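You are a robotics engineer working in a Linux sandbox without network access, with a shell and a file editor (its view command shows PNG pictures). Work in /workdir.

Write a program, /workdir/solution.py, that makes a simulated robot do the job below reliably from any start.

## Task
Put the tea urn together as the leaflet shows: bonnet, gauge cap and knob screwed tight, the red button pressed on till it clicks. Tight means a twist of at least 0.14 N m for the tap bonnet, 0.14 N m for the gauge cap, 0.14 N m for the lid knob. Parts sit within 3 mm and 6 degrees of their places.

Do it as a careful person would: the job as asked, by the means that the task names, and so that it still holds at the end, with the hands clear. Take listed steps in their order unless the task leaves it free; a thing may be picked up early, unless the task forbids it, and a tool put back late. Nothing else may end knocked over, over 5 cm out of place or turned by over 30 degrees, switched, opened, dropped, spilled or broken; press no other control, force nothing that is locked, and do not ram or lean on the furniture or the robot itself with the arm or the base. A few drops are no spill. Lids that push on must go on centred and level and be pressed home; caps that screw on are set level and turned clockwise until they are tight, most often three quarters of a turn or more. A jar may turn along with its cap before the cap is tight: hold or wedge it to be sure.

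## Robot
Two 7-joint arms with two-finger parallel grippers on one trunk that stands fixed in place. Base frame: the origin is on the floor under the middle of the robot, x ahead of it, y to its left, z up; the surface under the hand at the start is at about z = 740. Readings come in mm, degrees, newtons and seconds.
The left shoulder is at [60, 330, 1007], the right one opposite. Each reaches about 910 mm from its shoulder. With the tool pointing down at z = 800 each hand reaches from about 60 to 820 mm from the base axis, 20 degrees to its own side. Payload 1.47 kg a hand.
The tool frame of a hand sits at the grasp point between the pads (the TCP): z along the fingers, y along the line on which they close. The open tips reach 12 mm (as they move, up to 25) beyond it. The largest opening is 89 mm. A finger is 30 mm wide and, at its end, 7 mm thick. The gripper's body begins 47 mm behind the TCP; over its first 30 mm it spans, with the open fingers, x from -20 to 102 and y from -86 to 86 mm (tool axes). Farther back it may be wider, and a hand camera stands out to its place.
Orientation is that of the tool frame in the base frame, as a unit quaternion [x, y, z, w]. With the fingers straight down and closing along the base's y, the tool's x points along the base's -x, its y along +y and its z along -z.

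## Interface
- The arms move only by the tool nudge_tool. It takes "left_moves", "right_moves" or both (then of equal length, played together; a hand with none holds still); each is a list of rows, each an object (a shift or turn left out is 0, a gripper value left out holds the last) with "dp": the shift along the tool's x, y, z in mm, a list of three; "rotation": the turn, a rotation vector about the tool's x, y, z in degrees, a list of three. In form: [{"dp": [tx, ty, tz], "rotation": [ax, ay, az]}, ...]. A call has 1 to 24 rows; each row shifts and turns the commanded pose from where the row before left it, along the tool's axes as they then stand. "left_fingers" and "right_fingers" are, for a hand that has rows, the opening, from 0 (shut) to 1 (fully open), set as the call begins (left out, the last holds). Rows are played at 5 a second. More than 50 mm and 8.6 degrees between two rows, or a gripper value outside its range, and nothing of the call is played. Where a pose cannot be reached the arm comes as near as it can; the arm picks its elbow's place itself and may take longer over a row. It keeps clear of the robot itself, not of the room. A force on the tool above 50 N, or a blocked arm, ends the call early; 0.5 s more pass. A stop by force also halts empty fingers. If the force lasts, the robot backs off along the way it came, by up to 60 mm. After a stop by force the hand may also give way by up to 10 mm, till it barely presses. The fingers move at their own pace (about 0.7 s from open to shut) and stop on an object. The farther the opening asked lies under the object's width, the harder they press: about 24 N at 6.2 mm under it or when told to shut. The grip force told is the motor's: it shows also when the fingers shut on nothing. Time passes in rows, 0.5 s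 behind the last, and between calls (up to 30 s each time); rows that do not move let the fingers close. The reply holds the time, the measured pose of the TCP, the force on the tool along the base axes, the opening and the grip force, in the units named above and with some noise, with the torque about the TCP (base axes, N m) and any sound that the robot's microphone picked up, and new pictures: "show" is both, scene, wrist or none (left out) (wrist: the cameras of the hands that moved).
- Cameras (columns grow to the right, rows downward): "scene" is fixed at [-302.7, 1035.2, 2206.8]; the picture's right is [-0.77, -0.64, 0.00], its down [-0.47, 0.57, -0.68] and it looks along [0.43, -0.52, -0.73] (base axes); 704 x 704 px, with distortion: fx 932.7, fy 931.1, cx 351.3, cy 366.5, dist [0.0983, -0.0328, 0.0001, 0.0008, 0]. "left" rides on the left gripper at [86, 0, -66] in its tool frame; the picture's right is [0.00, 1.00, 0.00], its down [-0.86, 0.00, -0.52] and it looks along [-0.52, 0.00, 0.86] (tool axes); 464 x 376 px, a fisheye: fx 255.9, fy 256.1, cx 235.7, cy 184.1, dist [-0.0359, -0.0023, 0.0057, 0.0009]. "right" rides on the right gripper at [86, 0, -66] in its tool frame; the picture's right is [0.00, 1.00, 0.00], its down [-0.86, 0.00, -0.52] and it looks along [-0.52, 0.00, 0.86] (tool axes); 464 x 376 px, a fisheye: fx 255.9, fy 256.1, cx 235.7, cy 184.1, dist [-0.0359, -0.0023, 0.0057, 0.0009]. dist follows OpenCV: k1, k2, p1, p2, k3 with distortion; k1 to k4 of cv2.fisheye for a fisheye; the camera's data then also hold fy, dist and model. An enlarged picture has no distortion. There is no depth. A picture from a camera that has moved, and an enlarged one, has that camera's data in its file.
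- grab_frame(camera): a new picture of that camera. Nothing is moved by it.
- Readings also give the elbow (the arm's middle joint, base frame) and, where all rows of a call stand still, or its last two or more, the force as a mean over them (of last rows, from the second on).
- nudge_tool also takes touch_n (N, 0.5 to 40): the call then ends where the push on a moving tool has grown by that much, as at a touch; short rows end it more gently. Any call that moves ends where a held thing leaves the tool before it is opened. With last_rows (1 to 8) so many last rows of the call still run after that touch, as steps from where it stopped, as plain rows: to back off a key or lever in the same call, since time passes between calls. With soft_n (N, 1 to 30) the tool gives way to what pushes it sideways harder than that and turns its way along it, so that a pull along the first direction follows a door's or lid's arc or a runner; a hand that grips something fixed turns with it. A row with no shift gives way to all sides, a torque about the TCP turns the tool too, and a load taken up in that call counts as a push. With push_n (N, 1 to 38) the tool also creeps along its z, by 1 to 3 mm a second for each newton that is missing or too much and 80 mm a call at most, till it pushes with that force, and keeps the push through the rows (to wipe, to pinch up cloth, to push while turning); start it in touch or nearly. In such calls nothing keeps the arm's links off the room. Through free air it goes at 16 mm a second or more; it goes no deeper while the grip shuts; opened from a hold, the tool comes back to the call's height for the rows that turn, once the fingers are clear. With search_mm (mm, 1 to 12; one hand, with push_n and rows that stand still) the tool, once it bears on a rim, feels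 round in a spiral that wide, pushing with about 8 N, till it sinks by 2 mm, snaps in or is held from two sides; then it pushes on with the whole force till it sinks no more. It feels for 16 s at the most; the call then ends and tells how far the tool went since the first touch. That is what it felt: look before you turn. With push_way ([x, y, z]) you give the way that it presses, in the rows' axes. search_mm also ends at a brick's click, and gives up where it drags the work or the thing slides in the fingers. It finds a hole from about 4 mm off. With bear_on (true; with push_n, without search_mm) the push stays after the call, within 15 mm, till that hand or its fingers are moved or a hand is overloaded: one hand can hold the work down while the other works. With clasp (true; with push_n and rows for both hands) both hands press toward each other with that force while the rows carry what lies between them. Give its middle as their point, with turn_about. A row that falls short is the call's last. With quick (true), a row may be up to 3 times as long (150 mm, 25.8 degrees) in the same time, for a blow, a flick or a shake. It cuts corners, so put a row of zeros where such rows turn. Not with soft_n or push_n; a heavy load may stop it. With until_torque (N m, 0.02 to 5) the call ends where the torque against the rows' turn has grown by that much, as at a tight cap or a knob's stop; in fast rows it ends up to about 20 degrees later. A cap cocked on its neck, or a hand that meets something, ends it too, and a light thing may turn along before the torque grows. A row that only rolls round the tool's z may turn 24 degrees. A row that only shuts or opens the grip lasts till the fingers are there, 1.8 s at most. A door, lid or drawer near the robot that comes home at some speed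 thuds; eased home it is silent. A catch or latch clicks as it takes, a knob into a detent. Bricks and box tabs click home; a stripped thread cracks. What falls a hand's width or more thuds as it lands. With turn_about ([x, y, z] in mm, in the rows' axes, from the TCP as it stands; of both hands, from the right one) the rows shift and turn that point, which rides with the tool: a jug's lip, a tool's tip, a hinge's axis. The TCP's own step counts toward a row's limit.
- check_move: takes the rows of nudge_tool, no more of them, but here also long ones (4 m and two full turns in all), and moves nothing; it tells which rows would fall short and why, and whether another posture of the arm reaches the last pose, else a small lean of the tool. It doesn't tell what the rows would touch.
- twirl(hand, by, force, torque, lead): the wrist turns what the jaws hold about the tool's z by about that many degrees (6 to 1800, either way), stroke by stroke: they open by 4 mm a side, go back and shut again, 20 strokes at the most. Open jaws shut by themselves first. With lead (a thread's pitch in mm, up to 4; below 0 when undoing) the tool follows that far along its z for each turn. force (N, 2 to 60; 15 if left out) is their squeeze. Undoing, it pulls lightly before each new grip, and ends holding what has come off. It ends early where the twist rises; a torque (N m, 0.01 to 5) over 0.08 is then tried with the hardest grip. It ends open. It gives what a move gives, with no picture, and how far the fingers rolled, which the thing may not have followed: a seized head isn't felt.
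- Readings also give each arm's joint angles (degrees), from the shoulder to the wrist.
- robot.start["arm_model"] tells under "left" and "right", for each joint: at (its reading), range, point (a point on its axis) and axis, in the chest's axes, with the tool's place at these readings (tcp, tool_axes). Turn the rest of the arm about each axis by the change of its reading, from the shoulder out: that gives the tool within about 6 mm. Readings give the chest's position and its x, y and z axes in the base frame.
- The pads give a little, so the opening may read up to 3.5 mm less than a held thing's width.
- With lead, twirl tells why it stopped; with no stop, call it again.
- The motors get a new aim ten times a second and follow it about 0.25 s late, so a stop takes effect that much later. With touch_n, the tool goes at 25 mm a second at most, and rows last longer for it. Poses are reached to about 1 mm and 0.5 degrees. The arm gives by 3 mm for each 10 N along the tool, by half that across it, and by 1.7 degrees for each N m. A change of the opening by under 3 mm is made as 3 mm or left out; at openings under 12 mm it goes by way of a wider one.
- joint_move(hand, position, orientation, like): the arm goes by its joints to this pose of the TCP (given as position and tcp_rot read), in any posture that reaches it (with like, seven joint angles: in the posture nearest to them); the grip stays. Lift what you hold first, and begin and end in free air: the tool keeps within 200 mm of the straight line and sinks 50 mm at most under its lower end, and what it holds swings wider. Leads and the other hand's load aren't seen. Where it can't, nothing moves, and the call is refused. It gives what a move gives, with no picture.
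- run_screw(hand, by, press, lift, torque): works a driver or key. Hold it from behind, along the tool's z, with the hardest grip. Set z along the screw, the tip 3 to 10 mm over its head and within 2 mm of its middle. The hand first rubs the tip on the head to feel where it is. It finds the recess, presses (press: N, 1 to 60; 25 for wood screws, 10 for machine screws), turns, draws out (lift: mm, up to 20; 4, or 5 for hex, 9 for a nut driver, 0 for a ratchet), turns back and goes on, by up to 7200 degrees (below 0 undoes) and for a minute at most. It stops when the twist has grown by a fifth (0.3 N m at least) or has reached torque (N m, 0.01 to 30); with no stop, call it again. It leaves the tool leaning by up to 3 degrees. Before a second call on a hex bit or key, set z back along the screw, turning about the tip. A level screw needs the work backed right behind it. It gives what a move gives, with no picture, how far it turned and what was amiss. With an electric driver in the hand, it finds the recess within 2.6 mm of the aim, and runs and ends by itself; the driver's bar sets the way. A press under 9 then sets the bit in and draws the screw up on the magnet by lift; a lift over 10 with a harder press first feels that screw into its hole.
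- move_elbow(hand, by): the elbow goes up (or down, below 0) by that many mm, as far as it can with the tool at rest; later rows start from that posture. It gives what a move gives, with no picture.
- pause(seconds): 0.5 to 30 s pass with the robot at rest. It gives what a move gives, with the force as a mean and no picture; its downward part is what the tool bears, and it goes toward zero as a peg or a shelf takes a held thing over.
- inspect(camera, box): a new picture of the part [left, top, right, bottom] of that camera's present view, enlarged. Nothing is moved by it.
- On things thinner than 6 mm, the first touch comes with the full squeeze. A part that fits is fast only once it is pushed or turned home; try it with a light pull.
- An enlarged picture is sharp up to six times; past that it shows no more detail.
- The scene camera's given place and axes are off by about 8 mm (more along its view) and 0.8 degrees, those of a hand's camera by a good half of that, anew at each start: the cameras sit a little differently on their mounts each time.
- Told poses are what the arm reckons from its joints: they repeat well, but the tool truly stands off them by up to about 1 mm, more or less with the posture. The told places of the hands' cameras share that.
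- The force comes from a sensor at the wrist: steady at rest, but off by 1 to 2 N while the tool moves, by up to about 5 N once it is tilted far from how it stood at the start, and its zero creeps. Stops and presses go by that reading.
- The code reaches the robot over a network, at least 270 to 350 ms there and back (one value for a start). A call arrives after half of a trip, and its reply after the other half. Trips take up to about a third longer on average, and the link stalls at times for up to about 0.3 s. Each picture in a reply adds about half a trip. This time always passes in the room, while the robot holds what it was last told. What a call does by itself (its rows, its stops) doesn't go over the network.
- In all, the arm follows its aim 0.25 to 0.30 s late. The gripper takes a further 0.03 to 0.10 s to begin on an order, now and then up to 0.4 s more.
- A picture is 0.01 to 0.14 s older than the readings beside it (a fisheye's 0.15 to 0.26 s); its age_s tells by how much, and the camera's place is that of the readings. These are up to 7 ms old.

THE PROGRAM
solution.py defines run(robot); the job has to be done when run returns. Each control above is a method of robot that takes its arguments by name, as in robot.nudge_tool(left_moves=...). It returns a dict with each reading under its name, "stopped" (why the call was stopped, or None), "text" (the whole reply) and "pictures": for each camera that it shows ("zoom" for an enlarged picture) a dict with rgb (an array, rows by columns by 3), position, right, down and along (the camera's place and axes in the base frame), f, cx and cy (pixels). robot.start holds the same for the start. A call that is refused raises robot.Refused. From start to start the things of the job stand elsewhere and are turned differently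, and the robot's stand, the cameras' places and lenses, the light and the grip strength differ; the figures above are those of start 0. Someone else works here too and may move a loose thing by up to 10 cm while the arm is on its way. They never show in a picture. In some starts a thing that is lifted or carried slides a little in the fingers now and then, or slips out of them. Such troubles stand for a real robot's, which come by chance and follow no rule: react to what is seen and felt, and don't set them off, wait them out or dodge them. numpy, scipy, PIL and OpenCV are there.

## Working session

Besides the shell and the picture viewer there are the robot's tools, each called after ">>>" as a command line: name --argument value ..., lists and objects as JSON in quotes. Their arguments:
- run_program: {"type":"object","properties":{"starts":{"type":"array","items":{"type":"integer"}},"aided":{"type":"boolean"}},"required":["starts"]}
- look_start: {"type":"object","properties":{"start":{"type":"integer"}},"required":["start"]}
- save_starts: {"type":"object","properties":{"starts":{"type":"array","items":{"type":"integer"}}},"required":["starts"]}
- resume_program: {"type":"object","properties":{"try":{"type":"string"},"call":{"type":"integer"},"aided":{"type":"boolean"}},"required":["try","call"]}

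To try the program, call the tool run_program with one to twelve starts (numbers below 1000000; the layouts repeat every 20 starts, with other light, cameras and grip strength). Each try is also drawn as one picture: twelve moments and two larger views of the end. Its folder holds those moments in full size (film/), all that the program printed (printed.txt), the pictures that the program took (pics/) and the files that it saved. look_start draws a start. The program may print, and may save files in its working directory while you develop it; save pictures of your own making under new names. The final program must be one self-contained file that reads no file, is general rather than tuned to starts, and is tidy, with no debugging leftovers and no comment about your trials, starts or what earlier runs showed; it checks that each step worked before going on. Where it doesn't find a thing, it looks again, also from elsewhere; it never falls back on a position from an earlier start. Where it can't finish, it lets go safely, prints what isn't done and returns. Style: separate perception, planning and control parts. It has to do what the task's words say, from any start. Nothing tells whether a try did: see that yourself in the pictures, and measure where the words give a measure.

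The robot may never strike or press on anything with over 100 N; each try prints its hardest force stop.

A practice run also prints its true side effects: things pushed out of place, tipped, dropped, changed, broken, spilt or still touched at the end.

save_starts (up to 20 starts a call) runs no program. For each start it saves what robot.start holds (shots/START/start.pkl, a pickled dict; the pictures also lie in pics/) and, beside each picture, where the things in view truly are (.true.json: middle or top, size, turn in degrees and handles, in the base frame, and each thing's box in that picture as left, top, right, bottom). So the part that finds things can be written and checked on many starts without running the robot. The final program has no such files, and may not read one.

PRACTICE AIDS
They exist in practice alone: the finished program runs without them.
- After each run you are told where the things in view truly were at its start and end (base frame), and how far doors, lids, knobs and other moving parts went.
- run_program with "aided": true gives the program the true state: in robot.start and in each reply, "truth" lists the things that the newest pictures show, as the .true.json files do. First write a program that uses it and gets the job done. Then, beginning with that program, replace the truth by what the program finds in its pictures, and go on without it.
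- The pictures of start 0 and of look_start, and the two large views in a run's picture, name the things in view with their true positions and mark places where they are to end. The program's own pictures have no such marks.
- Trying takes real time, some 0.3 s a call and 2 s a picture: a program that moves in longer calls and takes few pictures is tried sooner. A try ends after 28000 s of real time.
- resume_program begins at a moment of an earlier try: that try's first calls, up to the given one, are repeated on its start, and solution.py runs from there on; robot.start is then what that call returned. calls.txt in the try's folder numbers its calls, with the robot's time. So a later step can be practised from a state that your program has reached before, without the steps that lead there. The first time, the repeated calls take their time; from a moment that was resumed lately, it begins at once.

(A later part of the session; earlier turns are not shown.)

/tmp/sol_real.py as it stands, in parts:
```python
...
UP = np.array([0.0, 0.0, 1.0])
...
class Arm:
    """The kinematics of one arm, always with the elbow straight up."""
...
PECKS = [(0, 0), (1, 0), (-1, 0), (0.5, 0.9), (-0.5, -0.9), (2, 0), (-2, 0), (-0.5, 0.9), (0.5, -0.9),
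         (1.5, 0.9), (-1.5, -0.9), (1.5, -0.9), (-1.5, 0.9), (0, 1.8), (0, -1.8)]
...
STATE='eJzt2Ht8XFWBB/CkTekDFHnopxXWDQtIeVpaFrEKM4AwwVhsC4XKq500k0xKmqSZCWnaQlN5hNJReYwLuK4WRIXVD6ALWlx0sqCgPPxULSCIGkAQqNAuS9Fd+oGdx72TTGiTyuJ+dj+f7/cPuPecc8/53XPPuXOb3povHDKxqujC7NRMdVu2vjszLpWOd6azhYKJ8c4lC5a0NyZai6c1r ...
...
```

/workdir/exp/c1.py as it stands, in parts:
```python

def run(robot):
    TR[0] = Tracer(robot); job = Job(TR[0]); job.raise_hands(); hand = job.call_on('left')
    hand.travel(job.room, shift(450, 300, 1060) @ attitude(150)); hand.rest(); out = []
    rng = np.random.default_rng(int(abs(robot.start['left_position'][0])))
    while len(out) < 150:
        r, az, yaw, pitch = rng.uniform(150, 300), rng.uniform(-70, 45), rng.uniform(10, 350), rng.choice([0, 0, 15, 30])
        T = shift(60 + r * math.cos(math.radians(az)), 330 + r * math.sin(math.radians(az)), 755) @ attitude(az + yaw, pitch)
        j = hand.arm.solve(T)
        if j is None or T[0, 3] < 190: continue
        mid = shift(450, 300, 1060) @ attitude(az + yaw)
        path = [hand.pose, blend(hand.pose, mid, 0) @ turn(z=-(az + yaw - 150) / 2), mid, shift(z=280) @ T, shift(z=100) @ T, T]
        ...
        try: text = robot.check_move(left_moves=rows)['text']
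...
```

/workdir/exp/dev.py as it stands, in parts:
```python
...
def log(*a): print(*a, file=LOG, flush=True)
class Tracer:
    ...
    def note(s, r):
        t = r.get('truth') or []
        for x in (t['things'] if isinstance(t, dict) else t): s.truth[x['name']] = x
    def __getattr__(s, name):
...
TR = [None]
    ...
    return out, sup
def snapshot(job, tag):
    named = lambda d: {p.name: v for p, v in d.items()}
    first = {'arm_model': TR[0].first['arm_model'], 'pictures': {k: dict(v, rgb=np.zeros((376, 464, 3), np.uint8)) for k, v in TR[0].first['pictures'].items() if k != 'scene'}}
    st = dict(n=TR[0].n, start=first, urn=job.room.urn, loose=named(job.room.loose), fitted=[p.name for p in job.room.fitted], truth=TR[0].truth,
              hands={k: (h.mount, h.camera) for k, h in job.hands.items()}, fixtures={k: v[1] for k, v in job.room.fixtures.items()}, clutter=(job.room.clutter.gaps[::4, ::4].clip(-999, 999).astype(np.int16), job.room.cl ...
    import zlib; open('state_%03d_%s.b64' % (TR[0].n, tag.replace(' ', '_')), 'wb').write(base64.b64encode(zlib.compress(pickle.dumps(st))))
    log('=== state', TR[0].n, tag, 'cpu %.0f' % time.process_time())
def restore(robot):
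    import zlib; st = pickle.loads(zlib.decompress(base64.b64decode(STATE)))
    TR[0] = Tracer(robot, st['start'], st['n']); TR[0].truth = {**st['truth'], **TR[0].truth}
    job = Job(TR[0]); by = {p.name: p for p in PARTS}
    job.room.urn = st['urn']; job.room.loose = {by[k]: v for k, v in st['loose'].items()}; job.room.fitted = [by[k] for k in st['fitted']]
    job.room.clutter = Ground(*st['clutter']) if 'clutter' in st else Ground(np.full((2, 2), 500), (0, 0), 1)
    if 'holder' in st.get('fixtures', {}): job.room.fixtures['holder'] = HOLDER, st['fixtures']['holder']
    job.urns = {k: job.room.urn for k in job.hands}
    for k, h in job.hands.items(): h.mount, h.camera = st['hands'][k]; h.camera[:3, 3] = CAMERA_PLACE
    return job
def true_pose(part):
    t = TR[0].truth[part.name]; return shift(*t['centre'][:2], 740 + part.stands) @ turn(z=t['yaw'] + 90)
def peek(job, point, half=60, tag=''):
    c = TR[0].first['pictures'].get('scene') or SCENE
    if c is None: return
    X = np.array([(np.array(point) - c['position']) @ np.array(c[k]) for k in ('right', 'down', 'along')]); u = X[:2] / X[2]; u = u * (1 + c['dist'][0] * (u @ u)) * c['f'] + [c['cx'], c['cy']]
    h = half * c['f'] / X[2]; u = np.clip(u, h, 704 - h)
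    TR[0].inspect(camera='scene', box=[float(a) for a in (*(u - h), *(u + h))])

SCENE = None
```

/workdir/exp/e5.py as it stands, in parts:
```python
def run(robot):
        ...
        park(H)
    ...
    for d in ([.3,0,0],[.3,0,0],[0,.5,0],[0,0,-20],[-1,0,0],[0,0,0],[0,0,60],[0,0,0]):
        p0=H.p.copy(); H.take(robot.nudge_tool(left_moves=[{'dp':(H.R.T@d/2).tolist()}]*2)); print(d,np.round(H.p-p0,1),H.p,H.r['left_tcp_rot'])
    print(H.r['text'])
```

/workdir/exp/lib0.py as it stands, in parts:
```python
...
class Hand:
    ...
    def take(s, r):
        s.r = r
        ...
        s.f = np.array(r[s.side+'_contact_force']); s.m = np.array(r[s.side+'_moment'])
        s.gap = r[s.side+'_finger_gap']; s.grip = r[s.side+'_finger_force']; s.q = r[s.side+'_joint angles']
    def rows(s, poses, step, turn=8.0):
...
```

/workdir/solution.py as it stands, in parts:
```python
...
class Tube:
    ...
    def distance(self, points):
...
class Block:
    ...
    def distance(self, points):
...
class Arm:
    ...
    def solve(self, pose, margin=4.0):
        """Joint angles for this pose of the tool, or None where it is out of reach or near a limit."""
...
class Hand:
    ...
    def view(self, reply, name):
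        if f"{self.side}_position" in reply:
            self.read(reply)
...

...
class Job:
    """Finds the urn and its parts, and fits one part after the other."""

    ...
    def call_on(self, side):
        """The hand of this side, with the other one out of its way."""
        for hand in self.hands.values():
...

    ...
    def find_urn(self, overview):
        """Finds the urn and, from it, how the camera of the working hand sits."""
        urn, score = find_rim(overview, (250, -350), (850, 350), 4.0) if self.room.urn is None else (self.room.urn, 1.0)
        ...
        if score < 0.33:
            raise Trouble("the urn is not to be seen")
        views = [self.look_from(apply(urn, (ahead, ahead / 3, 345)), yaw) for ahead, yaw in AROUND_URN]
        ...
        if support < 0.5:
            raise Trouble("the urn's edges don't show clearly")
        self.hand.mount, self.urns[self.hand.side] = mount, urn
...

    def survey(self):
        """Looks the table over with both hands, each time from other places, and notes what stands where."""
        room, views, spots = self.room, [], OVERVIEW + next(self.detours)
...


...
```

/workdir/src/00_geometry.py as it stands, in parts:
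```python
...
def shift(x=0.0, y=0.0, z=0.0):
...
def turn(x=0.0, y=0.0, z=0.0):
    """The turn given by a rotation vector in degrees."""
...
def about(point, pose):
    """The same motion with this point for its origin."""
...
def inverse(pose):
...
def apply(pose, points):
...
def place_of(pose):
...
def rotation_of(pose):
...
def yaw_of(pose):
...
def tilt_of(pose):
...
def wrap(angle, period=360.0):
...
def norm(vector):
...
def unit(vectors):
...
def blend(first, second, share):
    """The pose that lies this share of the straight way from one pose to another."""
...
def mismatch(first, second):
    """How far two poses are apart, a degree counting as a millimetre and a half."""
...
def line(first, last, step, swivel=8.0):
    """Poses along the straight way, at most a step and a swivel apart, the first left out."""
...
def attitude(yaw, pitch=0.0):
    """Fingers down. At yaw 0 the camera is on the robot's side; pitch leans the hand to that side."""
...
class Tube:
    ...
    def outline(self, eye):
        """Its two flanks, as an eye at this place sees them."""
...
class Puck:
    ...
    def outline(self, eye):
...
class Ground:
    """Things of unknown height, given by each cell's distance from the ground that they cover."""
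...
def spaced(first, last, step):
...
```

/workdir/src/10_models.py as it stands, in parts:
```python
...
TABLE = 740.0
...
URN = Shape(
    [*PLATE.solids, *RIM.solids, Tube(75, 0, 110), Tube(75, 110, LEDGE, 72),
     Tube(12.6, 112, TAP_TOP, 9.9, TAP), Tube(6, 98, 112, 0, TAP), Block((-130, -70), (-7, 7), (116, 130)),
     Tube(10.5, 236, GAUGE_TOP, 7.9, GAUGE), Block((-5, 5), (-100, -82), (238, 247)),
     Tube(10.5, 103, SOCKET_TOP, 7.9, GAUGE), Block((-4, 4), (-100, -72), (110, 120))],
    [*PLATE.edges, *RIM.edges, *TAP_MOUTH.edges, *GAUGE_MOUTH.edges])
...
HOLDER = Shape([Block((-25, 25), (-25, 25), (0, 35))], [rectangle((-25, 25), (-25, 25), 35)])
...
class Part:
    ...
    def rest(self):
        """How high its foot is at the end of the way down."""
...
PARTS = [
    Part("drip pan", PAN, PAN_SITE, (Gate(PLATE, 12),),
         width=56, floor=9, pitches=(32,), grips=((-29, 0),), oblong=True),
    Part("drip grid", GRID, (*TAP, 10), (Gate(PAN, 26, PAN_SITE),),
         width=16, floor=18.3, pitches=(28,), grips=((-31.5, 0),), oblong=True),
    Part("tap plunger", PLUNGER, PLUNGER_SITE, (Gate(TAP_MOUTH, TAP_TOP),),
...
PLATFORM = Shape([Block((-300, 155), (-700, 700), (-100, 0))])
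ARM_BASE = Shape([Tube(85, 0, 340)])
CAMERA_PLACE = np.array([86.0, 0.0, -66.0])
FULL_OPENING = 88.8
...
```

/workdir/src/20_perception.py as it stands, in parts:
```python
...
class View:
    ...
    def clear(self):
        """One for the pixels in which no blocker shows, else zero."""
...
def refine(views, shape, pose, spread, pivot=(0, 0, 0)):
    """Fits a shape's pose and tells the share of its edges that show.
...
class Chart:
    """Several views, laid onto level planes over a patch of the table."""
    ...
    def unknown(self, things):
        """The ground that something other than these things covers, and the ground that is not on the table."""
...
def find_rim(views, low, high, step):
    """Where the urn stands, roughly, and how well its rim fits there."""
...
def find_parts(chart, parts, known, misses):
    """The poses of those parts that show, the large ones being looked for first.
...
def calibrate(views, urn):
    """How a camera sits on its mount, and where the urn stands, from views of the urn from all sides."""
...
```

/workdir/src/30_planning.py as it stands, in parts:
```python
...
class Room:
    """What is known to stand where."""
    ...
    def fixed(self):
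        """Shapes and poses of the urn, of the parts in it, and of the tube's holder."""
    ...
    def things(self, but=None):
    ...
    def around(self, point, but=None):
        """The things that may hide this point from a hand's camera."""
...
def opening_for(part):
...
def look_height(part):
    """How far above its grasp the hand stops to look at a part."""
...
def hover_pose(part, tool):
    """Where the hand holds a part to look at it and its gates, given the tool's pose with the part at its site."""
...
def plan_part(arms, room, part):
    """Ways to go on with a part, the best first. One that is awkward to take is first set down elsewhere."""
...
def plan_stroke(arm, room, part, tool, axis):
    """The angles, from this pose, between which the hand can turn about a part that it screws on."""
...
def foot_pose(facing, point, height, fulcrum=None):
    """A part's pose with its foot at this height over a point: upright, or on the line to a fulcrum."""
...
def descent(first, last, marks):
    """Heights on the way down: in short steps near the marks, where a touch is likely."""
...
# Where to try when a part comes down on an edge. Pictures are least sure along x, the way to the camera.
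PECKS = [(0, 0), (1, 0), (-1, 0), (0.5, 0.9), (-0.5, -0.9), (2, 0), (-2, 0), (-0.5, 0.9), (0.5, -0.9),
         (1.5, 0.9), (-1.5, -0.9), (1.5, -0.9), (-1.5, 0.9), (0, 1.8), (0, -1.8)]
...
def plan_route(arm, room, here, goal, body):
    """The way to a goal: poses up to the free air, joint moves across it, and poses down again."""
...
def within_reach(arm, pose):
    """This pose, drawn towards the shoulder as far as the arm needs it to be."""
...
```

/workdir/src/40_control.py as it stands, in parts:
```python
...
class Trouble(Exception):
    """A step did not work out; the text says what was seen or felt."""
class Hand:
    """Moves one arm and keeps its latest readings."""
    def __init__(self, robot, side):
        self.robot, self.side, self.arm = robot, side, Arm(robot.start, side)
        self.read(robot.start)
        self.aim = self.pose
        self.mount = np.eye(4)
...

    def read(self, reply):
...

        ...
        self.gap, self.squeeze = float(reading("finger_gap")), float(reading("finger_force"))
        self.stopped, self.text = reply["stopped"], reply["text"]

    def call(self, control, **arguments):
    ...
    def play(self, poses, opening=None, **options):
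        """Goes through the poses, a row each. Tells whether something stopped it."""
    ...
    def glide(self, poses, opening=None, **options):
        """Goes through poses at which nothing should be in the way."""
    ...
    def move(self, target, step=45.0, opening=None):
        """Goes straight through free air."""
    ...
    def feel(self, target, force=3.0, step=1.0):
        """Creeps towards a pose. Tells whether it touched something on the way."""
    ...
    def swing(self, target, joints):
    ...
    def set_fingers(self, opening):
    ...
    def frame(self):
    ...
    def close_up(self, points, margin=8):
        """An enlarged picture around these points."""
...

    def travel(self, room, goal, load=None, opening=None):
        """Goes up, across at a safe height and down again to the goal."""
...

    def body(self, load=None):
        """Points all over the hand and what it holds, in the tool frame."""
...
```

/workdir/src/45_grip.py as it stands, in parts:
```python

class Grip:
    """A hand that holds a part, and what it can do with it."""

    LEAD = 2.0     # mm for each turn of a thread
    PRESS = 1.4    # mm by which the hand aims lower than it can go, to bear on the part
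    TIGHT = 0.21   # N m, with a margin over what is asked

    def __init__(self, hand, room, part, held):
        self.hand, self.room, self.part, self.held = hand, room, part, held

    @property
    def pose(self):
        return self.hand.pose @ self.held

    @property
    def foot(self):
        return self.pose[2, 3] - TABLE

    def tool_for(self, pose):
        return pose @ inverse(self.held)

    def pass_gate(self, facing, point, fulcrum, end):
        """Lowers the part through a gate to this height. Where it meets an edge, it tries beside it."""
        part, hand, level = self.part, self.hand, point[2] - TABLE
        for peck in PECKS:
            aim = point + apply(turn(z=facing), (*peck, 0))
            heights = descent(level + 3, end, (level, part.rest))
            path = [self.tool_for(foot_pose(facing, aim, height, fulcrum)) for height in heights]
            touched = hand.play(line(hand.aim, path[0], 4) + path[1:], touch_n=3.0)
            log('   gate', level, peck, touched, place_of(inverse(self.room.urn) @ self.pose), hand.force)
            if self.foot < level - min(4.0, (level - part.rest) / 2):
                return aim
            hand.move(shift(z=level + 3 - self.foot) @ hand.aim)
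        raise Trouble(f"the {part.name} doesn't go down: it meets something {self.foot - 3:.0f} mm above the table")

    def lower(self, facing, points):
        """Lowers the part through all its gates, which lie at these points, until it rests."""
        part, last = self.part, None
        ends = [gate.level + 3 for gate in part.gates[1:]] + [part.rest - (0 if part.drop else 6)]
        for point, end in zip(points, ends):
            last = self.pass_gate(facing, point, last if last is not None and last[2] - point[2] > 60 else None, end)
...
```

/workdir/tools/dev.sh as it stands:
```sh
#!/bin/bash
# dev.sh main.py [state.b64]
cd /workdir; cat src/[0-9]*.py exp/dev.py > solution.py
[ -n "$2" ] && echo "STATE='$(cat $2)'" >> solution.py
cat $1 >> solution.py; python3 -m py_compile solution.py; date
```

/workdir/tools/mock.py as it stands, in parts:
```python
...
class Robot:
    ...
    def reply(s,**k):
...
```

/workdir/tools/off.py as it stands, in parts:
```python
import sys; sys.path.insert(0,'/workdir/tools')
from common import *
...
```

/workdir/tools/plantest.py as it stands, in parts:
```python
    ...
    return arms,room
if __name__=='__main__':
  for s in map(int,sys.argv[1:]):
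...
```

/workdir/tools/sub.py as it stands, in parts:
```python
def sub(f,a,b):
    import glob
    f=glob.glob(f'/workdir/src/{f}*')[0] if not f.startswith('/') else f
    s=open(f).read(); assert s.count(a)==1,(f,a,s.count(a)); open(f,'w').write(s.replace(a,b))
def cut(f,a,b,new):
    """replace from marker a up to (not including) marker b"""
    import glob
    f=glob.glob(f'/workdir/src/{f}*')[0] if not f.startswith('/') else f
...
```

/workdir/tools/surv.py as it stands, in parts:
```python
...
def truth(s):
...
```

```bash
cd /workdir && cp -r src src_old3 && python3 - <<'EOF'
import sys; sys.path.insert(0,'tools')
from sub import *
# ---- control
sub('40','''        self.robot, self.side, self.arm = robot, side, Arm(robot.start, side)
        self.read(robot.start)''','''        self.robot, self.side, self.arm = robot, side, Arm(robot.start, side)
        self.sounds = []
        self.read(robot.start)''')
sub('40','''        self.stopped, self.text = reply["stopped"], reply["text"]
''','''        self.stopped = reply["stopped"]
        self.sounds += [line for line in reply["text"].splitlines() if line.startswith("heard")]
''')
cut('40','    def travel(self','    def body(self','''    def rise_to(self, height):
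        if height > self.aim[2, 3] + 1:
            self.move(shift(z=height - self.aim[2, 3]) @ self.aim, 15)

    def travel(self, room, goal, load=None, opening=None):
        """Goes up, across at a safe height and down again to the goal."""
        route = plan_route(self.arm, room, self.aim, goal, self.body(load))
        if route is None:
            raise Trouble(f"the {self.side} hand has no free way")
        up, across, down = route
        for pose in up:
            self.move(pose)
        for pose, joints in across:
            self.swing(pose, joints)
        for pose in down:
            self.move(pose, opening=opening)
        if opening is not None and abs(self.gap - opening) > 3:
            self.set_fingers(opening)

''')
sub('30','''PECKS = [(0, 0), (1, 0), (-1, 0), (0.5, 0.9), (-0.5, -0.9), (2, 0), (-2, 0), (-0.5, 0.9), (0.5, -0.9),''',
 '''PECKS = [(0, 0), (-1, 0), (1, 0), (-0.5, -0.9), (0.5, 0.9), (-0.5, 0.9), (0.5, -0.9), (-2, 0), (2, 0),''')
open('src/45_grip.py','w').write('''

class Grip:
    """A hand that holds a part, and what it can do with it."""

    def __init__(self, hand, part, held):
        self.hand, self.part, self.held = hand, part, held

    @property
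    def pose(self):
        return self.hand.pose @ self.held

    @property
    def foot(self):
        return self.pose[2, 3] - TABLE

    @property
    def load(self):
        return apply(self.held, self.part.skin)

    @property
    def holds(self):
        return max(self.part.width - 4, 3.2) < self.hand.gap < self.part.width + 2.5 and self.hand.squeeze > 8

    def make_sure(self):
        if not self.holds:
            raise Trouble(f"the fingers don't hold the {self.part.name}: they stand at {self.hand.gap} mm")

    def tool_for(self, pose):
        return pose @ inverse(self.held)

    def let_go(self):
        self.hand.set_fingers(self.part.width + 8)

    def pass_gate(self, facing, point, rest, end, fulcrum=None):
        """Lowers the part past a point, towards the height of the end. Where it meets an edge, it tries beside it."""
        hand, level, touches = self.hand, point[2] - TABLE, []
        for peck in PECKS:
            aim = point + apply(turn(z=facing), (*peck, 0))
            heights = descent(level + 3, end, (level, rest))
            path = [self.tool_for(foot_pose(facing, aim, height, fulcrum)) for height in heights]
            hand.play(line(hand.aim, path[0], 4) + path[1:], touch_n=3.0)
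            log('   gate', level, peck, bool(hand.stopped), place_of(self.pose) - (0, 0, TABLE), hand.force)
            self.make_sure()
            touches.append(self.foot)
            if self.foot < level - min(4.0, (level - rest) / 2) or self.foot < min(max(touches) - 1.6, rest + 2):
                return aim
            hand.move(shift(z=max(level + 3 - self.foot, 2)) @ hand.aim)
        raise Trouble(f"the {self.part.name} meets something {min(touches):.0f} mm above the table")

    def lower(self, facing, points):
        """Lowers the part through all its gates, which lie at these points, until it rests."""
        part, last = self.part, None
        ends = [gate.level + 3 for gate in part.gates[1:]] + [part.rest - (0 if part.drop else 6)]
        for point, end in zip(points, ends):
            last = self.pass_gate(facing, point, part.rest, end, last if last is not None and last[2] - point[2] > 60 else None)

    def slide(self, way):
        """Slides the part along the table until it meets its stop. Tells whether it did."""
        met = self.hand.feel(shift(*(way + 0.5 * UP)) @ self.hand.aim)
        log('   slid', met, place_of(self.pose), self.hand.force)
        self.hand.move(shift(*-unit(way)) @ self.hand.aim)
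        return met

    def press(self, force):
        self.hand.feel(shift(z=-3 - force / 3) @ self.hand.aim, force, 0.5)
        log('   pressed', force, self.foot, self.hand.force, self.hand.sounds)
        self.hand.play([self.hand.pose])

    def is_fast(self):
        """Tries the part with a light pull."""
        start = self.hand.aim
        fast = self.hand.feel(shift(z=5) @ start, 4.0)
        log('   pull', fast, self.foot, self.hand.force)
        self.hand.feel(start, 4.0)
        return fast

    def snap_on(self):
        """Presses the part down, harder each time, until it is heard to click."""
        for force in 16, 22, 30:
            if any("snap" in sound or "click" in sound for sound in self.hand.sounds):
                return
            self.press(force)
        if not self.is_fast():
            raise Trouble(f"the {self.part.name} doesn't click on")


class Screwing:
    """Turns a part that is held on its seat clockwise, stroke by stroke, until it is tight."""

    TIGHT = 0.24    # N m, with a margin over what is asked
    GIVE = 0.33     # mm by which the arm gives for each newton
    BEARING = 4.0   # N with which the hand bears on the part while that turns freely

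    def __init__(self, grip, room):
        self.grip, self.hand, self.part = grip, grip.hand, grip.part
        self.axis, self.base = place_of(grip.pose), grip.hand.aim
        self.first, self.last = plan_stroke(self.hand.arm, room, self.part, self.base, self.axis)
        self.angle = self.sunk = self.turned = 0.0
        self.free_run = 360 * (self.part.thread - 1.3) / self.part.lead
        log('   window', self.first, self.last)

    def tool(self, angle, depth):
        return shift(z=-depth) @ about(self.axis, turn(z=angle)) @ self.base

    def go(self, angles, depth, **options):
        """Turns through these angles, following the thread down from this depth."""
        poses = [self.tool(angle, depth + self.part.lead * (self.start - angle) / 360) for angle in angles]
        stopped = self.hand.play(poses, **options)
        reached = min(spaced(self.angle, angles[-1], 0.5), key=lambda angle: mismatch(self.tool(angle, depth), self.hand.aim))
        reached = reached if stopped else angles[-1]
        self.turned += self.angle - reached
        self.angle = reached
        return stopped

    def wring(self):
        """Turns on in small steps under the part's full push. Tells whether the twist came to be tight."""
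        hand, depth = self.hand, self.GIVE * self.part.push
        for step in range(12):
            self.go([self.angle - 1.5, self.angle - 3], self.sunk + depth)
            twist, push = hand.twist(self.axis) - self.idle_twist, hand.force[2] - self.idle_push
            log('   step', self.angle, 'tw %.3f' % twist, hand.force, 'z %.1f' % self.grip.foot)
            if twist > self.TIGHT or (step > 2 and twist < 0.1) or self.angle < self.last - 8:
                return twist > self.TIGHT
            depth += np.clip(0.5 * self.GIVE * (self.part.push - push), -1, 0.4)
        return False

    def stroke(self):
        """Turns as far as the hand can. Tells whether the part is tight."""
        hand, height = self.hand, self.hand.pose[2, 3]
        self.start, self.idle_twist, self.idle_push = self.angle, hand.twist(self.axis), hand.force[2]
        for _ in range(4):
            spare = max(0.0, self.free_run - self.turned)
            brisk = max(self.angle - spare, self.last) if tilt_of(self.base) > 175 else self.angle
            push = self.BEARING if spare > self.angle - self.last else self.part.push
            stopped = self.go([*spaced(self.angle, brisk, 18)[:-1], *spaced(brisk, self.last, 8.4)], self.sunk + self.GIVE * push,
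                              until_torque=0.13, quick=bool(brisk < self.angle))
            log('   stroke', stopped, self.angle, self.turned, 'z %.1f' % (hand.pose[2, 3] - height), 'tw %.3f %.3f' % (self.idle_twist, hand.twist(self.axis)), hand.force)
            if (stopped or hand.twist(self.axis) - self.idle_twist > 0.1) and self.wring():
                hand.play([hand.pose])
                return True
            if self.angle < self.last + 5:
                break
        self.sunk = min(self.sunk + height - hand.pose[2, 3], self.part.thread)
        return False

    def regrip(self):
        """Lets go, turns back and takes hold again."""
        hand = self.hand
        hand.play([self.tool(self.angle, self.sunk)], self.part.width + 9)
        hand.glide([self.tool(angle, self.sunk) for angle in spaced(self.angle, self.first, 24)], quick=True)
        self.angle = self.first
        hand.set_fingers(0)
        log('   regrip', hand.gap, 'sunk %.2f' % self.sunk, hand.force)
        self.grip.make_sure()

    def run(self):
        while not self.stroke():
            if self.turned > self.free_run + 1200:
                raise Trouble(f"the {self.part.name} doesn't get tight")
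            self.regrip()
''')
EOF
cat > src/50_job.py <<'EOF'


# ======================================================================================
# The job
# ======================================================================================

# Where a hand looks the table over from: how far ahead, how far to its own side, and its yaw.
OVERVIEW = np.array([(325, 205, 0), (440, 120, 90), (620, 120, 90), (685, 300, 180), (620, 520, 270), (415, 520, 270)])
DETOURS = np.array([(0, 0, 0), (-35, -35, 20), (-20, 45, 35)])
# Where it looks at the urn from to learn how its camera sits: how far ahead of the urn, and its yaw.
AROUND_URN = [(-90, 0), (-20, 0), (0, 90), (0, 180)]
ATTEMPTS = 7


class Job:
    """Finds the urn and its parts, and fits one part after the other."""

    def __init__(self, robot):
        self.hands = {side: Hand(robot, side) for side in ("right", "left")}
        self.arms = {side: hand.arm for side, hand in self.hands.items()}
        self.hand = self.hands["right"]
        bases = [(ARM_BASE, shift(*arm.shoulder[:2], TABLE)) for arm in self.arms.values()]
        self.room = Room([(PLATFORM, shift(z=TABLE)), *bases])
        self.calibrated = set()
        self.detours = itertools.cycle(DETOURS)
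        self.misses = []     # parts, each with a pose at which a close look didn't show it
        self.grip = None
        self.origin = None   # where the held part was taken from

    # Looking around

    def park(self, hand):
        hand.travel(self.room, shift(290, 520 * hand.arm.sign, 1110) @ attitude(90 * hand.arm.sign))

    def call_on(self, side):
        """The hand of this side, with the other one out of its way."""
        for hand in self.hands.values():
            if hand.side != side:
                self.park(hand)
        self.hand = self.hands[side]
        return self.hand

    def look_from(self, stations):
        """Views from these places and yaws, or from as near to them as the arm gets."""
        hand, views = self.hand, []
        for place, yaw in stations:
            pose = within_reach(hand.arm, shift(*place) @ attitude(yaw * hand.arm.sign))
            if pose is not None:
                hand.travel(self.room, pose, opening=FULL_OPENING)
                hand.rest()
                views.append(hand.frame())
        return views

    def find_urn(self, overview):
        """Finds the urn and, from it, how the camera of the working hand sits."""
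        room = self.room
        urn, score = find_rim(overview, (250, -350), (850, 350), 4.0) if room.urn is None else (room.urn, 1.0)
        log('rim', place_of(urn), score)
        if score < 0.33:
            raise Trouble("the urn is not to be seen")
        views = self.look_from((apply(urn, (ahead, ahead / 3, 345)), yaw) for ahead, yaw in AROUND_URN)
        mount, urn, support = calibrate(views, urn)
        log('cal', place_of(mount), rotation_of(mount), place_of(urn), yaw_of(urn), support)
        if support < 0.5:
            raise Trouble("the urn's edges don't show clearly")
        self.hand.mount, room.urn = mount, urn if room.urn is None else blend(room.urn, urn, 0.5)
        self.calibrated.add(self.hand.side)

    def survey(self):
        """Looks the table over with both hands, each time from other places, and notes what stands where."""
        room, views, spots = self.room, [], OVERVIEW + next(self.detours)
        for side in sorted(self.hands, key=lambda side: side != self.hand.side):
            hand = self.call_on(side)
            overview = self.look_from(((x, y * hand.arm.sign, TABLE + 330), yaw) for x, y, yaw in spots)
            if side not in self.calibrated:
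                self.find_urn(overview)
            for view in overview:
                view.pose = view.told @ hand.mount
                view.blockers += [thing for thing in room.fixed() if thing[0] is not HOLDER]
            views += overview
        chart = Chart(views, (100, -760), (940, 720), 1.5)
        if GAUGE_TUBE not in room.fitted:
            room.holder = None
        room.loose = find_parts(chart, [part for part in PARTS if part not in room.fitted], room.fixed(), self.misses)
        if GAUGE_TUBE in room.loose:
            room.holder = room.loose[GAUGE_TUBE] @ shift(z=-GAUGE_TUBE.stands)
        room.clutter, room.brink = chart.unknown(room.things())

    def locate(self, part):
        """The part's pose by a close look, or None if it isn't where it was last seen."""
        expected, view = self.room.loose[part], self.hand.frame()
        view.blockers += self.room.around(place_of(expected), part)
        seen, support = refine([view], part.shape, expected, (3, 3, 0, 0, 0, 4 * part.oblong))
        confirmed = any(missed is part and norm(place_of(pose) - place_of(expected)) < 10 for missed, pose in self.misses)
        if support > (0.22 if confirmed else 0.35):
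            return seen
        self.misses.append((part, expected))
        return None

    # Taking and setting down

    def approach(self, part, choice):
        """Brings a hand over the part. Gives the plan for it, with its grasp set right by a close look."""
        for _ in range(3):
            plans = plan_part(self.arms, self.room, part)
            if not plans:
                del self.room.loose[part]
                raise Trouble(f"no hand can take the {part.name} where it is")
            plan, expected = plans[choice % len(plans)], self.room.loose[part]
            log('plan', part.name, plan.side, 'pitch %.0f' % (180 - tilt_of(plan.grasp)), 'yaw %.0f -> %.0f' % (wrap(yaw_of(plan.grasp) + 180), wrap(yaw_of(plan.release) + 180)), 'risk %.0f cost %.0f' % (plan.risk, plan.cost), 'spot', None if plan.spot is None else place_of(plan.spot))
            self.call_on(plan.side).travel(self.room, shift(z=look_height(part)) @ plan.grasp, opening=opening_for(part))
            seen = self.locate(part)
            if seen is None:
                del self.room.loose[part]
                raise Trouble(f"the {part.name} is not where it was seen")
            self.room.loose[part] = seen
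            if mismatch(expected, seen) < 7:
                break
        return replace(plan, grasp=seen @ inverse(expected) @ plan.grasp)

    def pick(self, part, plan):
        hand, above = self.hand, shift(z=part.height - part.floor + 10) @ plan.grasp
        self.room.loose.pop(part)
        if hand.play(line(hand.aim, above, 5) + line(above, plan.grasp, 4), touch_n=4.0) or mismatch(hand.pose, plan.grasp) > 2.5:
            raise Trouble(f"the fingers didn't get down beside the {part.name}")
        hand.set_fingers(0)
        log('   gap', hand.gap, hand.squeeze, hand.force)
        held = inverse(hand.pose) @ plan.grasp @ inverse(plan.in_part)
        held[1, 3] = inverse(plan.in_part)[1, 3]
        self.grip = Grip(hand, part, held)
        self.origin = self.grip.pose
        self.grip.make_sure()
        hand.rise_to(hand.aim[2, 3] + look_height(part))

    def set_down(self, pose):
        """Sets the held part down on the table, or into its holder."""
        grip, hand, part = self.grip, self.hand, self.grip.part
        above = shift(z=look_height(part) + 8 * part.stands) @ grip.tool_for(pose)
        hand.travel(self.room, above, grip.load)
        level = 35 if part.stands else 8
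        grip.pass_gate(yaw_of(pose), np.array([*pose[:2, 3], TABLE + level]), part.stands, part.stands - 6)
        self.room.loose[part] = shift(*grip.pose[:2, 3], TABLE + part.stands) @ turn(z=yaw_of(pose))
        hand.set_fingers(opening_for(part))
        self.grip = None
        hand.rise_to(above[2, 3])

    # Fitting

    def line_up(self):
        """Looks at the held part and at its gates. Gives the points where the two will meet."""
        grip, hand, part, room = self.grip, self.hand, self.grip.part, self.room
        gates = [(gate, room.urn @ shift(*gate.place)) for gate in part.gates]
        edges = [apply(pose, gate.shape.outline(500 * UP)[:, :3]) for gate, pose in gates]
        view = hand.close_up(np.vstack([apply(grip.pose, part.skin), *edges]))
        grip.make_sure()
        pose = find_in_hand(view, part, grip.pose, hand.pose)
        if pose is None:
            raise Trouble(f"the {part.name} doesn't sit in the fingers as it was taken")
        grip.held = inverse(hand.pose) @ pose
        view.blockers += [(part.shape, pose), (URN, room.urn)]
        view.blockers += [(other.shape, room.site(other)) for other in room.fitted if other.site != part.gates[0].place]
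        points = []
        for gate, expected in gates:
            seen, support = refine([view], gate.shape, expected, (1.5, 1.5, 0, 0, 0, 0))
            points.append(apply(room.urn, (*part.site[:2], gate.level)) + (support > 0.4) * (seen - expected)[:3, 3])
        return points

    def seat(self, hover, facing):
        """Brings the held part from where it hovers down onto its seat."""
        grip, hand, part = self.grip, self.hand, self.grip.part
        hand.move(hover, 20)
        points, forward = self.line_up(), self.room.urn[:3, 0]
        if part is DRIP_PAN:
            points[0] -= 8 * forward
        hand.move(grip.tool_for(foot_pose(facing, points[0], part.site[2] + part.hover[2])), 20)
        hand.move(grip.tool_for(foot_pose(facing, points[0], min(grip.foot, part.gates[0].level + 8))), 15)
        hand.sounds.clear()
        grip.lower(facing, points)
        if grip.foot > part.rest + 3:
            grip.press(8)
        if abs(grip.foot - part.rest) > 3.5:
            raise Trouble(f"the {part.name} rests {grip.foot - part.rest:.0f} mm above its seat")
        if part is DRIP_PAN:
            grip.slide(14 * forward)
        elif part is TAP_BUTTON:
            grip.snap_on()
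        elif part.thread:
            Screwing(grip, self.room).run()

    def fit(self, plan):
        """Takes the held part to its site, makes it fast and looks whether it stays there."""
        grip, hand, part = self.grip, self.hand, self.grip.part
        hover = hover_pose(part, plan.release)
        hand.travel(self.room, shift(*part.entry) @ hover, grip.load)
        try:
            self.seat(hover, yaw_of(plan.release @ inverse(plan.in_part)))
            grip.let_go()
        except Trouble:
            if not grip.holds or grip.is_fast():
                grip.let_go()
            raise
        finally:
            hand.rise_to(hover[2, 3])
            if part.oblong:
                hand.move(shift(*part.entry) @ hover, 20)
        self.grip = None
        self.check(part)
        self.room.fitted.append(part)

    def check(self, part):
        site = self.room.site(part)
        view = self.hand.close_up(apply(site, part.skin))
        view.blockers += self.room.fixed()
        seen, support = refine([view], part.shape, site, (1.5, 1.5, 3, 0, 0, 2 * part.oblong))
        log('CHECK', part.name, place_of(inverse(site) @ seen), '%.2f' % support)

    def recover(self):
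        """Puts back what the hand still holds, or else opens it, and takes it up into free air."""
        hand, grip = self.hand, self.grip
        if grip is not None and grip.holds:
            self.set_down(self.origin)
        elif hand.squeeze > 8:
            hand.set_fingers(hand.gap + 10)
        self.grip = None

    def work_on(self, part):
        failures = 0
        for _ in range(ATTEMPTS):
            try:
                if part not in self.room.loose:
                    self.survey()
                if part not in self.room.loose:
                    raise Trouble(f"the {part.name} is not to be seen")
                plan = self.approach(part, failures // 2)
                self.pick(part, plan)
                if plan.spot is None:
                    return self.fit(plan)
                self.set_down(plan.release @ inverse(plan.in_part))
            except Trouble as trouble:
                print(f"{part.name}: {trouble}")
                log('TROUBLE', part.name, trouble)
                failures += 1
                self.recover()
        raise Trouble(f"the {part.name} could not be fitted")

    def assemble(self):
        for hand in self.hands.values():
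            hand.rise_to(TABLE + 390)
        for part in PARTS:
            if part not in self.room.fitted:
                self.work_on(part)

    def finish(self):
        for hand in self.hands.values():
            self.park(hand)


def run(robot):
    job = Job(robot)
    for stage in job.assemble, job.finish:
        try:
            stage()
        except Trouble as trouble:
            print(f"Stopped: {trouble}.")
    left = [part.name for part in PARTS if part not in job.room.fitted]
    print(f"Not done: {', '.join(left)}." if left else "The urn is put together.")
EOF
cat >> src/20_perception.py <<'EOF'


def find_in_hand(view, part, expected, tool):
    """The pose of a held part, which may have slid or swivelled between the pads; None if it doesn't show."""
    pads = apply(inverse(expected) @ tool, (0, 0, 15))
    swivel = 1.0 * (part.oblong or abs(pads[1]) > 10)
    as_taken, support = refine([view], part.shape, expected, (1.5, 0.3, 0.3, 0.7, 1, swivel), pads)
    slid, more = refine([view], part.shape, expected, (3, 0, 3, 0, 5, 0), pads)
    slid, more = refine([view], part.shape, slid, (1.0, 0.3, 1.0, 0.7, 2, swivel), pads)
    log('   inhand', part.name, '%.2f %.2f' % (support, more), place_of(inverse(expected) @ slid), rotation_of(inverse(expected) @ slid))
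    if max(support, more) < 0.25:
        return None
    return slid if more > support + 0.12 else as_taken
EOF
python3 - <<'EOF'
import sys; sys.path.insert(0,'/workdir/tools')
from sub import *
cut('/workdir/exp/dev.py','def snapshot(job','def true_pose','''def snapshot(job, tag):
    named = lambda d: {p.name: v for p, v in d.items()}
    first = {'arm_model': TR[0].first['arm_model'], 'pictures': {k: dict(v, rgb=np.zeros((376, 464, 3), np.uint8)) for k, v in TR[0].first['pictures'].items() if k != 'scene'}}
    g = lambda q: q and (q.gaps[::6, ::6].clip(-120, 120).astype(np.int8), q.corner, 6 * q.step)
    st = dict(n=TR[0].n, start=first, urn=job.room.urn, loose=named(job.room.loose), fitted=[p.name for p in job.room.fitted], truth=TR[0].truth, side=job.hand.side,
              hands={k: (h.mount, h.camera) for k, h in job.hands.items()}, holder=job.room.holder, clutter=g(job.room.clutter), brink=g(job.room.brink))
    import zlib; open('state_%03d_%s.b64' % (TR[0].n, tag.replace(' ', '_')), 'wb').write(base64.b64encode(zlib.compress(pickle.dumps(st))))
    log('=== state', TR[0].n, tag, 'cpu %.0f' % time.process_time())
def restore(robot):
    import zlib; st = pickle.loads(zlib.decompress(base64.b64decode(STATE)))
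    TR[0] = Tracer(robot, st['start'], st['n']); TR[0].truth = {**st['truth'], **TR[0].truth}
    job = Job(TR[0]); by = {p.name: p for p in PARTS}; room = job.room
    room.urn = st['urn']; room.loose = {by[k]: v for k, v in st['loose'].items()}; room.fitted = [by[k] for k in st['fitted']]
    room.clutter, room.brink = (st[k] and Ground(st[k][0].astype(float), *st[k][1:]) for k in ('clutter', 'brink')); room.holder = st['holder']
    job.calibrated = set(job.hands) if room.urn is not None else set(); job.hand = job.hands[st['side']]
    for k, h in job.hands.items(): h.mount, h.camera = st['hands'][k]; h.camera[:3, 3] = CAMERA_PLACE
    return job
CUR = [None]
def tlog(tag, part):
    t = TR[0].truth.get(part.name)
    if t: log('   TRUTH', tag, part.name, t['centre'], 'z', t.get('foot_top_z'), 'tilt', t.get('tilt'), 'yaw', t.get('yaw'), 'age', TR[0].n - t['n'])
def wrap_method(cls, name, before=None, after=None):
    old = getattr(cls, name)
    def new(self, *a, **k):
        if before: before(self, *a, **k)
        try: return old(self, *a, **k)
        finally:
            if after: after(self, *a, **k)
    setattr(cls, name, new)
def _begin(job, part):
    CUR[0] = part
    if job.room.urn is not None: snapshot(job, part.name)
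wrap_method(Job, 'work_on', before=_begin)
wrap_method(Job, 'survey', after=lambda job: snapshot(job, 'surveyed'))
wrap_method(Job, 'locate', after=lambda job, part: tlog('look', part))
wrap_method(Job, 'check', after=lambda job, part: tlog('end', part))
wrap_method(Job, 'line_up', after=lambda job: (tlog('hover', CUR[0]), log('   held', apply(job.grip.pose, (0, 0, CUR[0].height / 2)), 'tilt %.1f' % tilt_of(job.grip.pose))))
''')
sub('/workdir/exp/dev.py',"s.truth[x['name']] = x","s.truth[x['name']] = dict(x, n=s.n)")
open('/workdir/exp/f1.py','w').write('''
def run(robot):
    if 'STATE' in globals(): job = restore(robot)
    else: TR[0] = Tracer(robot); job = Job(TR[0])
    for stage in job.assemble, job.finish:
        try: stage()
        except Exception as e:
            log(traceback.format_exc()); print('FAILED', repr(e)[:150])
    snapshot(job, 'end'); print('fitted', len(job.room.fitted))
''')
EOF
tools/dev.sh exp/f1.py; cat tools/common.py; sed -n 1,60p tools/off.py | head -20
```

```text
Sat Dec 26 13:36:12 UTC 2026
import json,cv2,numpy as np,glob,pickle,sys
sys.path.insert(0,'/workdir/exp')
def load(f):
    f=f[:-4] if f.endswith('.png') else f
    c=json.load(open(f+'.json'))
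    for k in ('position','right','down','along','dist'):
        if k in c: c[k]=np.array(c[k],float)
    c['rgb']=cv2.imread(f+'.png')[:,:,::-1].copy(); c['file']=f
    return c
import sys; sys.path.insert(0,'/workdir/tools')
from common import *
import time
for f in sorted(glob.glob('/workdir/src/[0-3]*.py')): exec(open(f).read())
np.set_printoptions(precision=2,suppress=True,linewidth=170)
def saved(run,k):
    """view, prior pose, result pose of fit k of a run"""
    d=glob.glob(f'/workdir/runs/{run}*')[0]; f=glob.glob(f'{d}/fit_*_{k}.pkl')[0]
    vs,pose,out,spread=pickle.load(open(f,'rb')); s=vs[0]
    for j in sorted(glob.glob(f'{d}/pics/*.json')):
        c=json.load(open(j))
        if 'f' in c and abs(c['f']-s['focal'][0])<.01 and abs(c['cx']-s['centre'][0])<.01 and norm(np.array(c['position'])-s['told'][:3,3])<4: break
    else: raise Exception('no pic')
    tool=s['blockers'][0]; v=View(load(j[:-5]),tool,inverse(s['told'])@s['pose']); v.pose=s['pose']; v.tool=tool; v.file=j
    return v,pose,out
def overlay(items,out='/workdir/view/a.png',cols=4,k=1.0):
    ims=[]
    for v,sh,po in items:
        im=cv2.resize(np.sqrt(v.rgb[:,:,::-1]*255.).astype(np.uint8),None,fx=k,fy=k)
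        for u in v.project(apply(po,v.edge_points(sh,po)[:,:3])): cv2.circle(im,tuple((((u+.5)*k-.5)*16).astype(int)),12,(0,0,255) if v.rgb[...,0].mean()<v.rgb[...,2].mean() else (0,255,0),-1,16,4)
```

```bash
cd /workdir && cat > tools/mock.py <<'EOF'
"""dry run of solution.py with a kinematic fake robot and stubbed perception: mock.py START..."""
import sys,os,time; sys.path.insert(0,'/workdir/tools')
from common import *
from scipy.spatial.transform import Rotation as Ro
def main(S):
    os.makedirs(f'/tmp/mock{S}',exist_ok=True); os.chdir(f'/tmp/mock{S}')
    for f in glob.glob('*'): os.remove(f)
    G={'__name__':'sol'}; exec(compile(open('/workdir/solution.py').read(),'/workdir/solution.py','exec'),G)
    shift,turn,Block,Ground,place_of=[G[k] for k in 'shift turn Block Ground place_of'.split()]
    T={}
    for c in ('scene','left','right'):
        for t in json.load(open(f'/workdir/shots/{S}/pics/000_{c}.true.json'))['things']: T[t['name']]=t
    urn=shift(*(np.array(T['tea urn']['centre'][:2])+[50,18]),740)
    X,Y=np.meshgrid(np.arange(100,1000,5.),np.arange(-800,800,5.)); P=np.dstack([X,Y,0*X+745])-place_of(urn)*(1,1,0)
    class Chart:
        def __init__(s,*a): pass
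        def unknown(s,things): return (Ground(np.minimum(Block((195,400),(58,525),(0,1e4)).distance(P),Block((-150,250),(-1000,-560),(0,1e4)).distance(P)),(100,-800),5.),Ground(-Block((-265,420),(-1200,560),(-1e4,1e4)).distance(P),(100,-800),5.))
    spare=iter([(330,-80),(330,80),(330,160)]); L={}
    for p in G['PARTS']:
        t=T.get(p.name); L[p]=shift(*t['centre'][:2],740+p.stands)@turn(z=t['yaw']+90) if t else shift(urn[0,3]+next(spare)[1]/4,urn[1,3]+150*(-1 if p.name[:2] in('ga','li','ur','se') else 1),740+p.stands)
    G.update(Chart=Chart,find_rim=lambda *a:(urn,1.),calibrate=lambda v,u:(np.eye(4),urn,.9),find_parts=lambda c,parts,*a:{p:L[p] for p in parts},refine=lambda v,sh,pose,*a,**k:(pose,.9))
    jobs=[]; init=G['Job'].__init__
    def new(s,*a): jobs.append(s); init(s,*a)
    G['Job'].__init__=new
    cur=[None]; wo=G['Job'].work_on
    def work(s,part): cur[0]=part; R.turned=0; return wo(s,part)
    G['Job'].work_on=work
    class Robot:
        class Refused(Exception): pass
        def __init__(s):
            s.start=pickle.load(open(f'/workdir/shots/{S}/start.pkl','rb'))
            s.start['truth']=list(T.values()); s.r=dict(s.start); s.P={}; s.C={}; s.t=0; s.n=0; s.turned=0
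            s.arms={k:G['Arm'](s.start,k) for k in ('left','right')}
            for k in ('left','right'):
                P=shift(*s.r[k+'_position']); P[:3,:3]=Ro.from_quat(s.r[k+'_tcp_rot']).as_matrix(); s.P[k]=P
                s.C[k]=np.linalg.inv(P)@G['View'](s.start['pictures'][k],P,np.eye(4)).told
        def reply(s,**k):
            s.n+=1
            for h,P in s.P.items(): s.r[h+'_position']=P[:3,3].round(1); s.r[h+'_tcp_rot']=Ro.from_matrix(P[:3,:3]).as_quat().round(3)
            return {**s.r,'clock':s.t,**k}
        def nudge_tool(s,**k):
            part=cur[0]; grip=jobs[0].grip; out={}
            for h in s.P:
                rows=k.get(h+'_moves',[]); assert len(rows)<=24
                if h+'_fingers' in k: s.r[h+'_finger_gap']=k[h+'_fingers']*88.8 or part.width; s.r[h+'_finger_force']=0 if k[h+'_fingers'] else 28
                for r in rows:
                    q=3 if k.get("quick") else 1; assert np.linalg.norm(r["dp"])<=50*q and np.linalg.norm(r["rotation"])<=8.6*q,r
                    N=s.P[h]@G['nudge']([*r['dp'],*r['rotation']]); s.t+=.2
                    if grip and s.r[h+'_finger_force']:
                        q=N@grip.held; at=np.linalg.norm((q-jobs[0].room.site(part))[:2,3])<12
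                        if at and part.thread: s.turned+=np.linalg.norm(r['rotation'])
                        floor=740+(part.rest-min(part.thread,max(0,s.turned-30)*part.lead/360)-part.drop if at else part.stands)
                        if q[2,3]<floor:
                            N=shift(z=floor-q[2,3])@N
                            if 'touch_n' in k: s.P[h]=N; return s.reply(stopped='touch',text='heard: snap' if k['touch_n']>10 else '')
                    s.P[h]=N
                if rows and s.arms[h].solve(s.P[h],0.) is None: print('UNREACHABLE',h,s.P[h][:3,3],part and part.name)
                if rows: s.r[h+'_moment']=[0,0,0.3*(s.r[h+'_finger_force']>0 and bool(part and part.thread) and s.turned>30+360*part.thread/part.lead)]
            s.t+=.9; return s.reply()
        def joint_move(s,hand,position,orientation,like):
            s.P[hand]=shift(*position); s.P[hand][:3,:3]=Ro.from_quat(orientation).as_matrix(); s.t+=4; return s.reply()
        def pause(s,seconds): return s.reply()
        def pic(s,c):
            if c=='scene': return s.start['pictures'][c]
            C=s.P[c]@s.C[c]; return dict(s.start['pictures'][c],rgb=np.full((376,464,3),90,np.uint8),position=C[:3,3],right=C[:3,0],down=C[:3,1],along=C[:3,2])
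        def grab_frame(s,camera): return s.reply(pictures={camera:s.pic(camera)})
        def inspect(s,camera,box): return s.reply(pictures={'zoom':s.pic(camera)})
    R=Robot(); t0=time.process_time(); G['run'](R); print('mock',S,'done %.0f s, %d calls, cpu %.0f'%(R.t,R.n,time.process_time()-t0),flush=True)
for S in sys.argv[1:]: main(int(S))
EOF
python3 tools/mock.py 12 0; grep -A12 Traceback /tmp/mock12/log.txt | head -40
```

```text
fitted 15
mock 12 done 808 s, 432 calls, cpu 11
fitted 15
mock 0 done 891 s, 487 calls, cpu 19
```

```bash
cd /workdir && cat > tools/mockall.sh <<'EOF'
cd /workdir; python3 tools/mock.py 0 1 2 3 4 5 6 7 8 9 > /tmp/o1 2>&1 & python3 tools/mock.py 10 11 12 13 14 15 16 17 18 19 > /tmp/o2 2>&1; wait; cat /tmp/o1 /tmp/o2 | grep -v "^fitted 15" | uniq -c | cut -c1-200
EOF
bash tools/mockall.sh
```

```text
      1 mock 0 done 891 s, 487 calls, cpu 20
      1 UNREACHABLE right [ 467.1 -322.7 1130. ] None
      1 UNREACHABLE left [ 628.13   -0.2  1088.6 ] leaf basket
      1 UNREACHABLE left [ 628.13   -0.2  1103.63] leaf basket
      2 UNREACHABLE left [ 610.  -50. 1072.] white filter disc
      2 UNREACHABLE left [ 610.  -50. 1060.] water spreader
      1 mock 1 done 897 s, 502 calls, cpu 14
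      1 UNREACHABLE right [ 560.02   50.31 1048.05] lid knob
      1 UNREACHABLE right [ 560.02   50.31 1049.42] lid knob
      1 UNREACHABLE right [ 560.02   50.31 1047.74] lid knob
      1 UNREACHABLE right [ 560.02   50.31 1047.72] lid knob
      1 UNREACHABLE right [ 560.02   50.31 1047.32] lid knob
      1 UNREACHABLE right [ 560.03   50.33 1045.92] lid knob
      1 UNREACHABLE right [ 560.03   50.33 1046.95] lid knob
      1 UNREACHABLE right [ 560.05   50.34 1045.55] lid knob
      1 UNREACHABLE right [ 560.05   50.34 1046.59] lid knob
      1 UNREACHABLE right [ 559.97   50.35 1046.23] lid knob
      1 UNREACHABLE right [ 559.98   50.26 1045.86] lid knob
      1 UNREACHABLE right [ 560.     50.27 1045.5 ] lid knob
      3 UNREACHABLE right [ 560.06   50.36 1043.1 ] lid knob
      1 UNREACHABLE right [ 560.07   50.33 1072.32] lid knob
      1 mock 2 done 908 s, 511 calls, cpu 13
      1 UNREACHABLE left [ 578.17  -50.21 1088.6 ] leaf basket
      1 UNREACHABLE left [ 578.17  -50.21 1103.63] leaf basket
      2 UNREACHABLE left [ 560. -100. 1072.] white filter disc
      2 UNREACHABLE left [ 560. -100. 1060.] water spreader
      1 mock 3 done 897 s, 500 calls, cpu 14
      1 UNREACHABLE right [ 412.4 -339.3 1130. ] None
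      1 mock 4 done 834 s, 448 calls, cpu 11
      1 mock 5 done 839 s, 454 calls, cpu 14
      1 mock 6 done 837 s, 462 calls, cpu 15
      1 mock 7 done 874 s, 462 calls, cpu 13
      1 mock 8 done 822 s, 440 calls, cpu 17
      1 mock 9 done 907 s, 497 calls, cpu 15
      1 mock 10 done 866 s, 486 calls, cpu 13
      7 drip pan: no hand can take the drip pan where it is
      1 FAILED Trouble('the drip pan could not be fitted')
      1 fitted 0
      1 mock 11 done 408 s, 287 calls, cpu 4
      1 mock 12 done 808 s, 432 calls, cpu 11
      1 UNREACHABLE left [ 525.94  -90.61 1103.63] leaf basket
      1 mock 13 done 916 s, 496 calls, cpu 19
      1 mock 14 done 948 s, 526 calls, cpu 22
      1 mock 15 done 966 s, 549 calls, cpu 24
      1 mock 16 done 832 s, 449 calls, cpu 14
      1 mock 17 done 857 s, 473 calls, cpu 15
      1 mock 18 done 920 s, 485 calls, cpu 15
      1 mock 19 done 857 s, 465 calls, cpu 14
```

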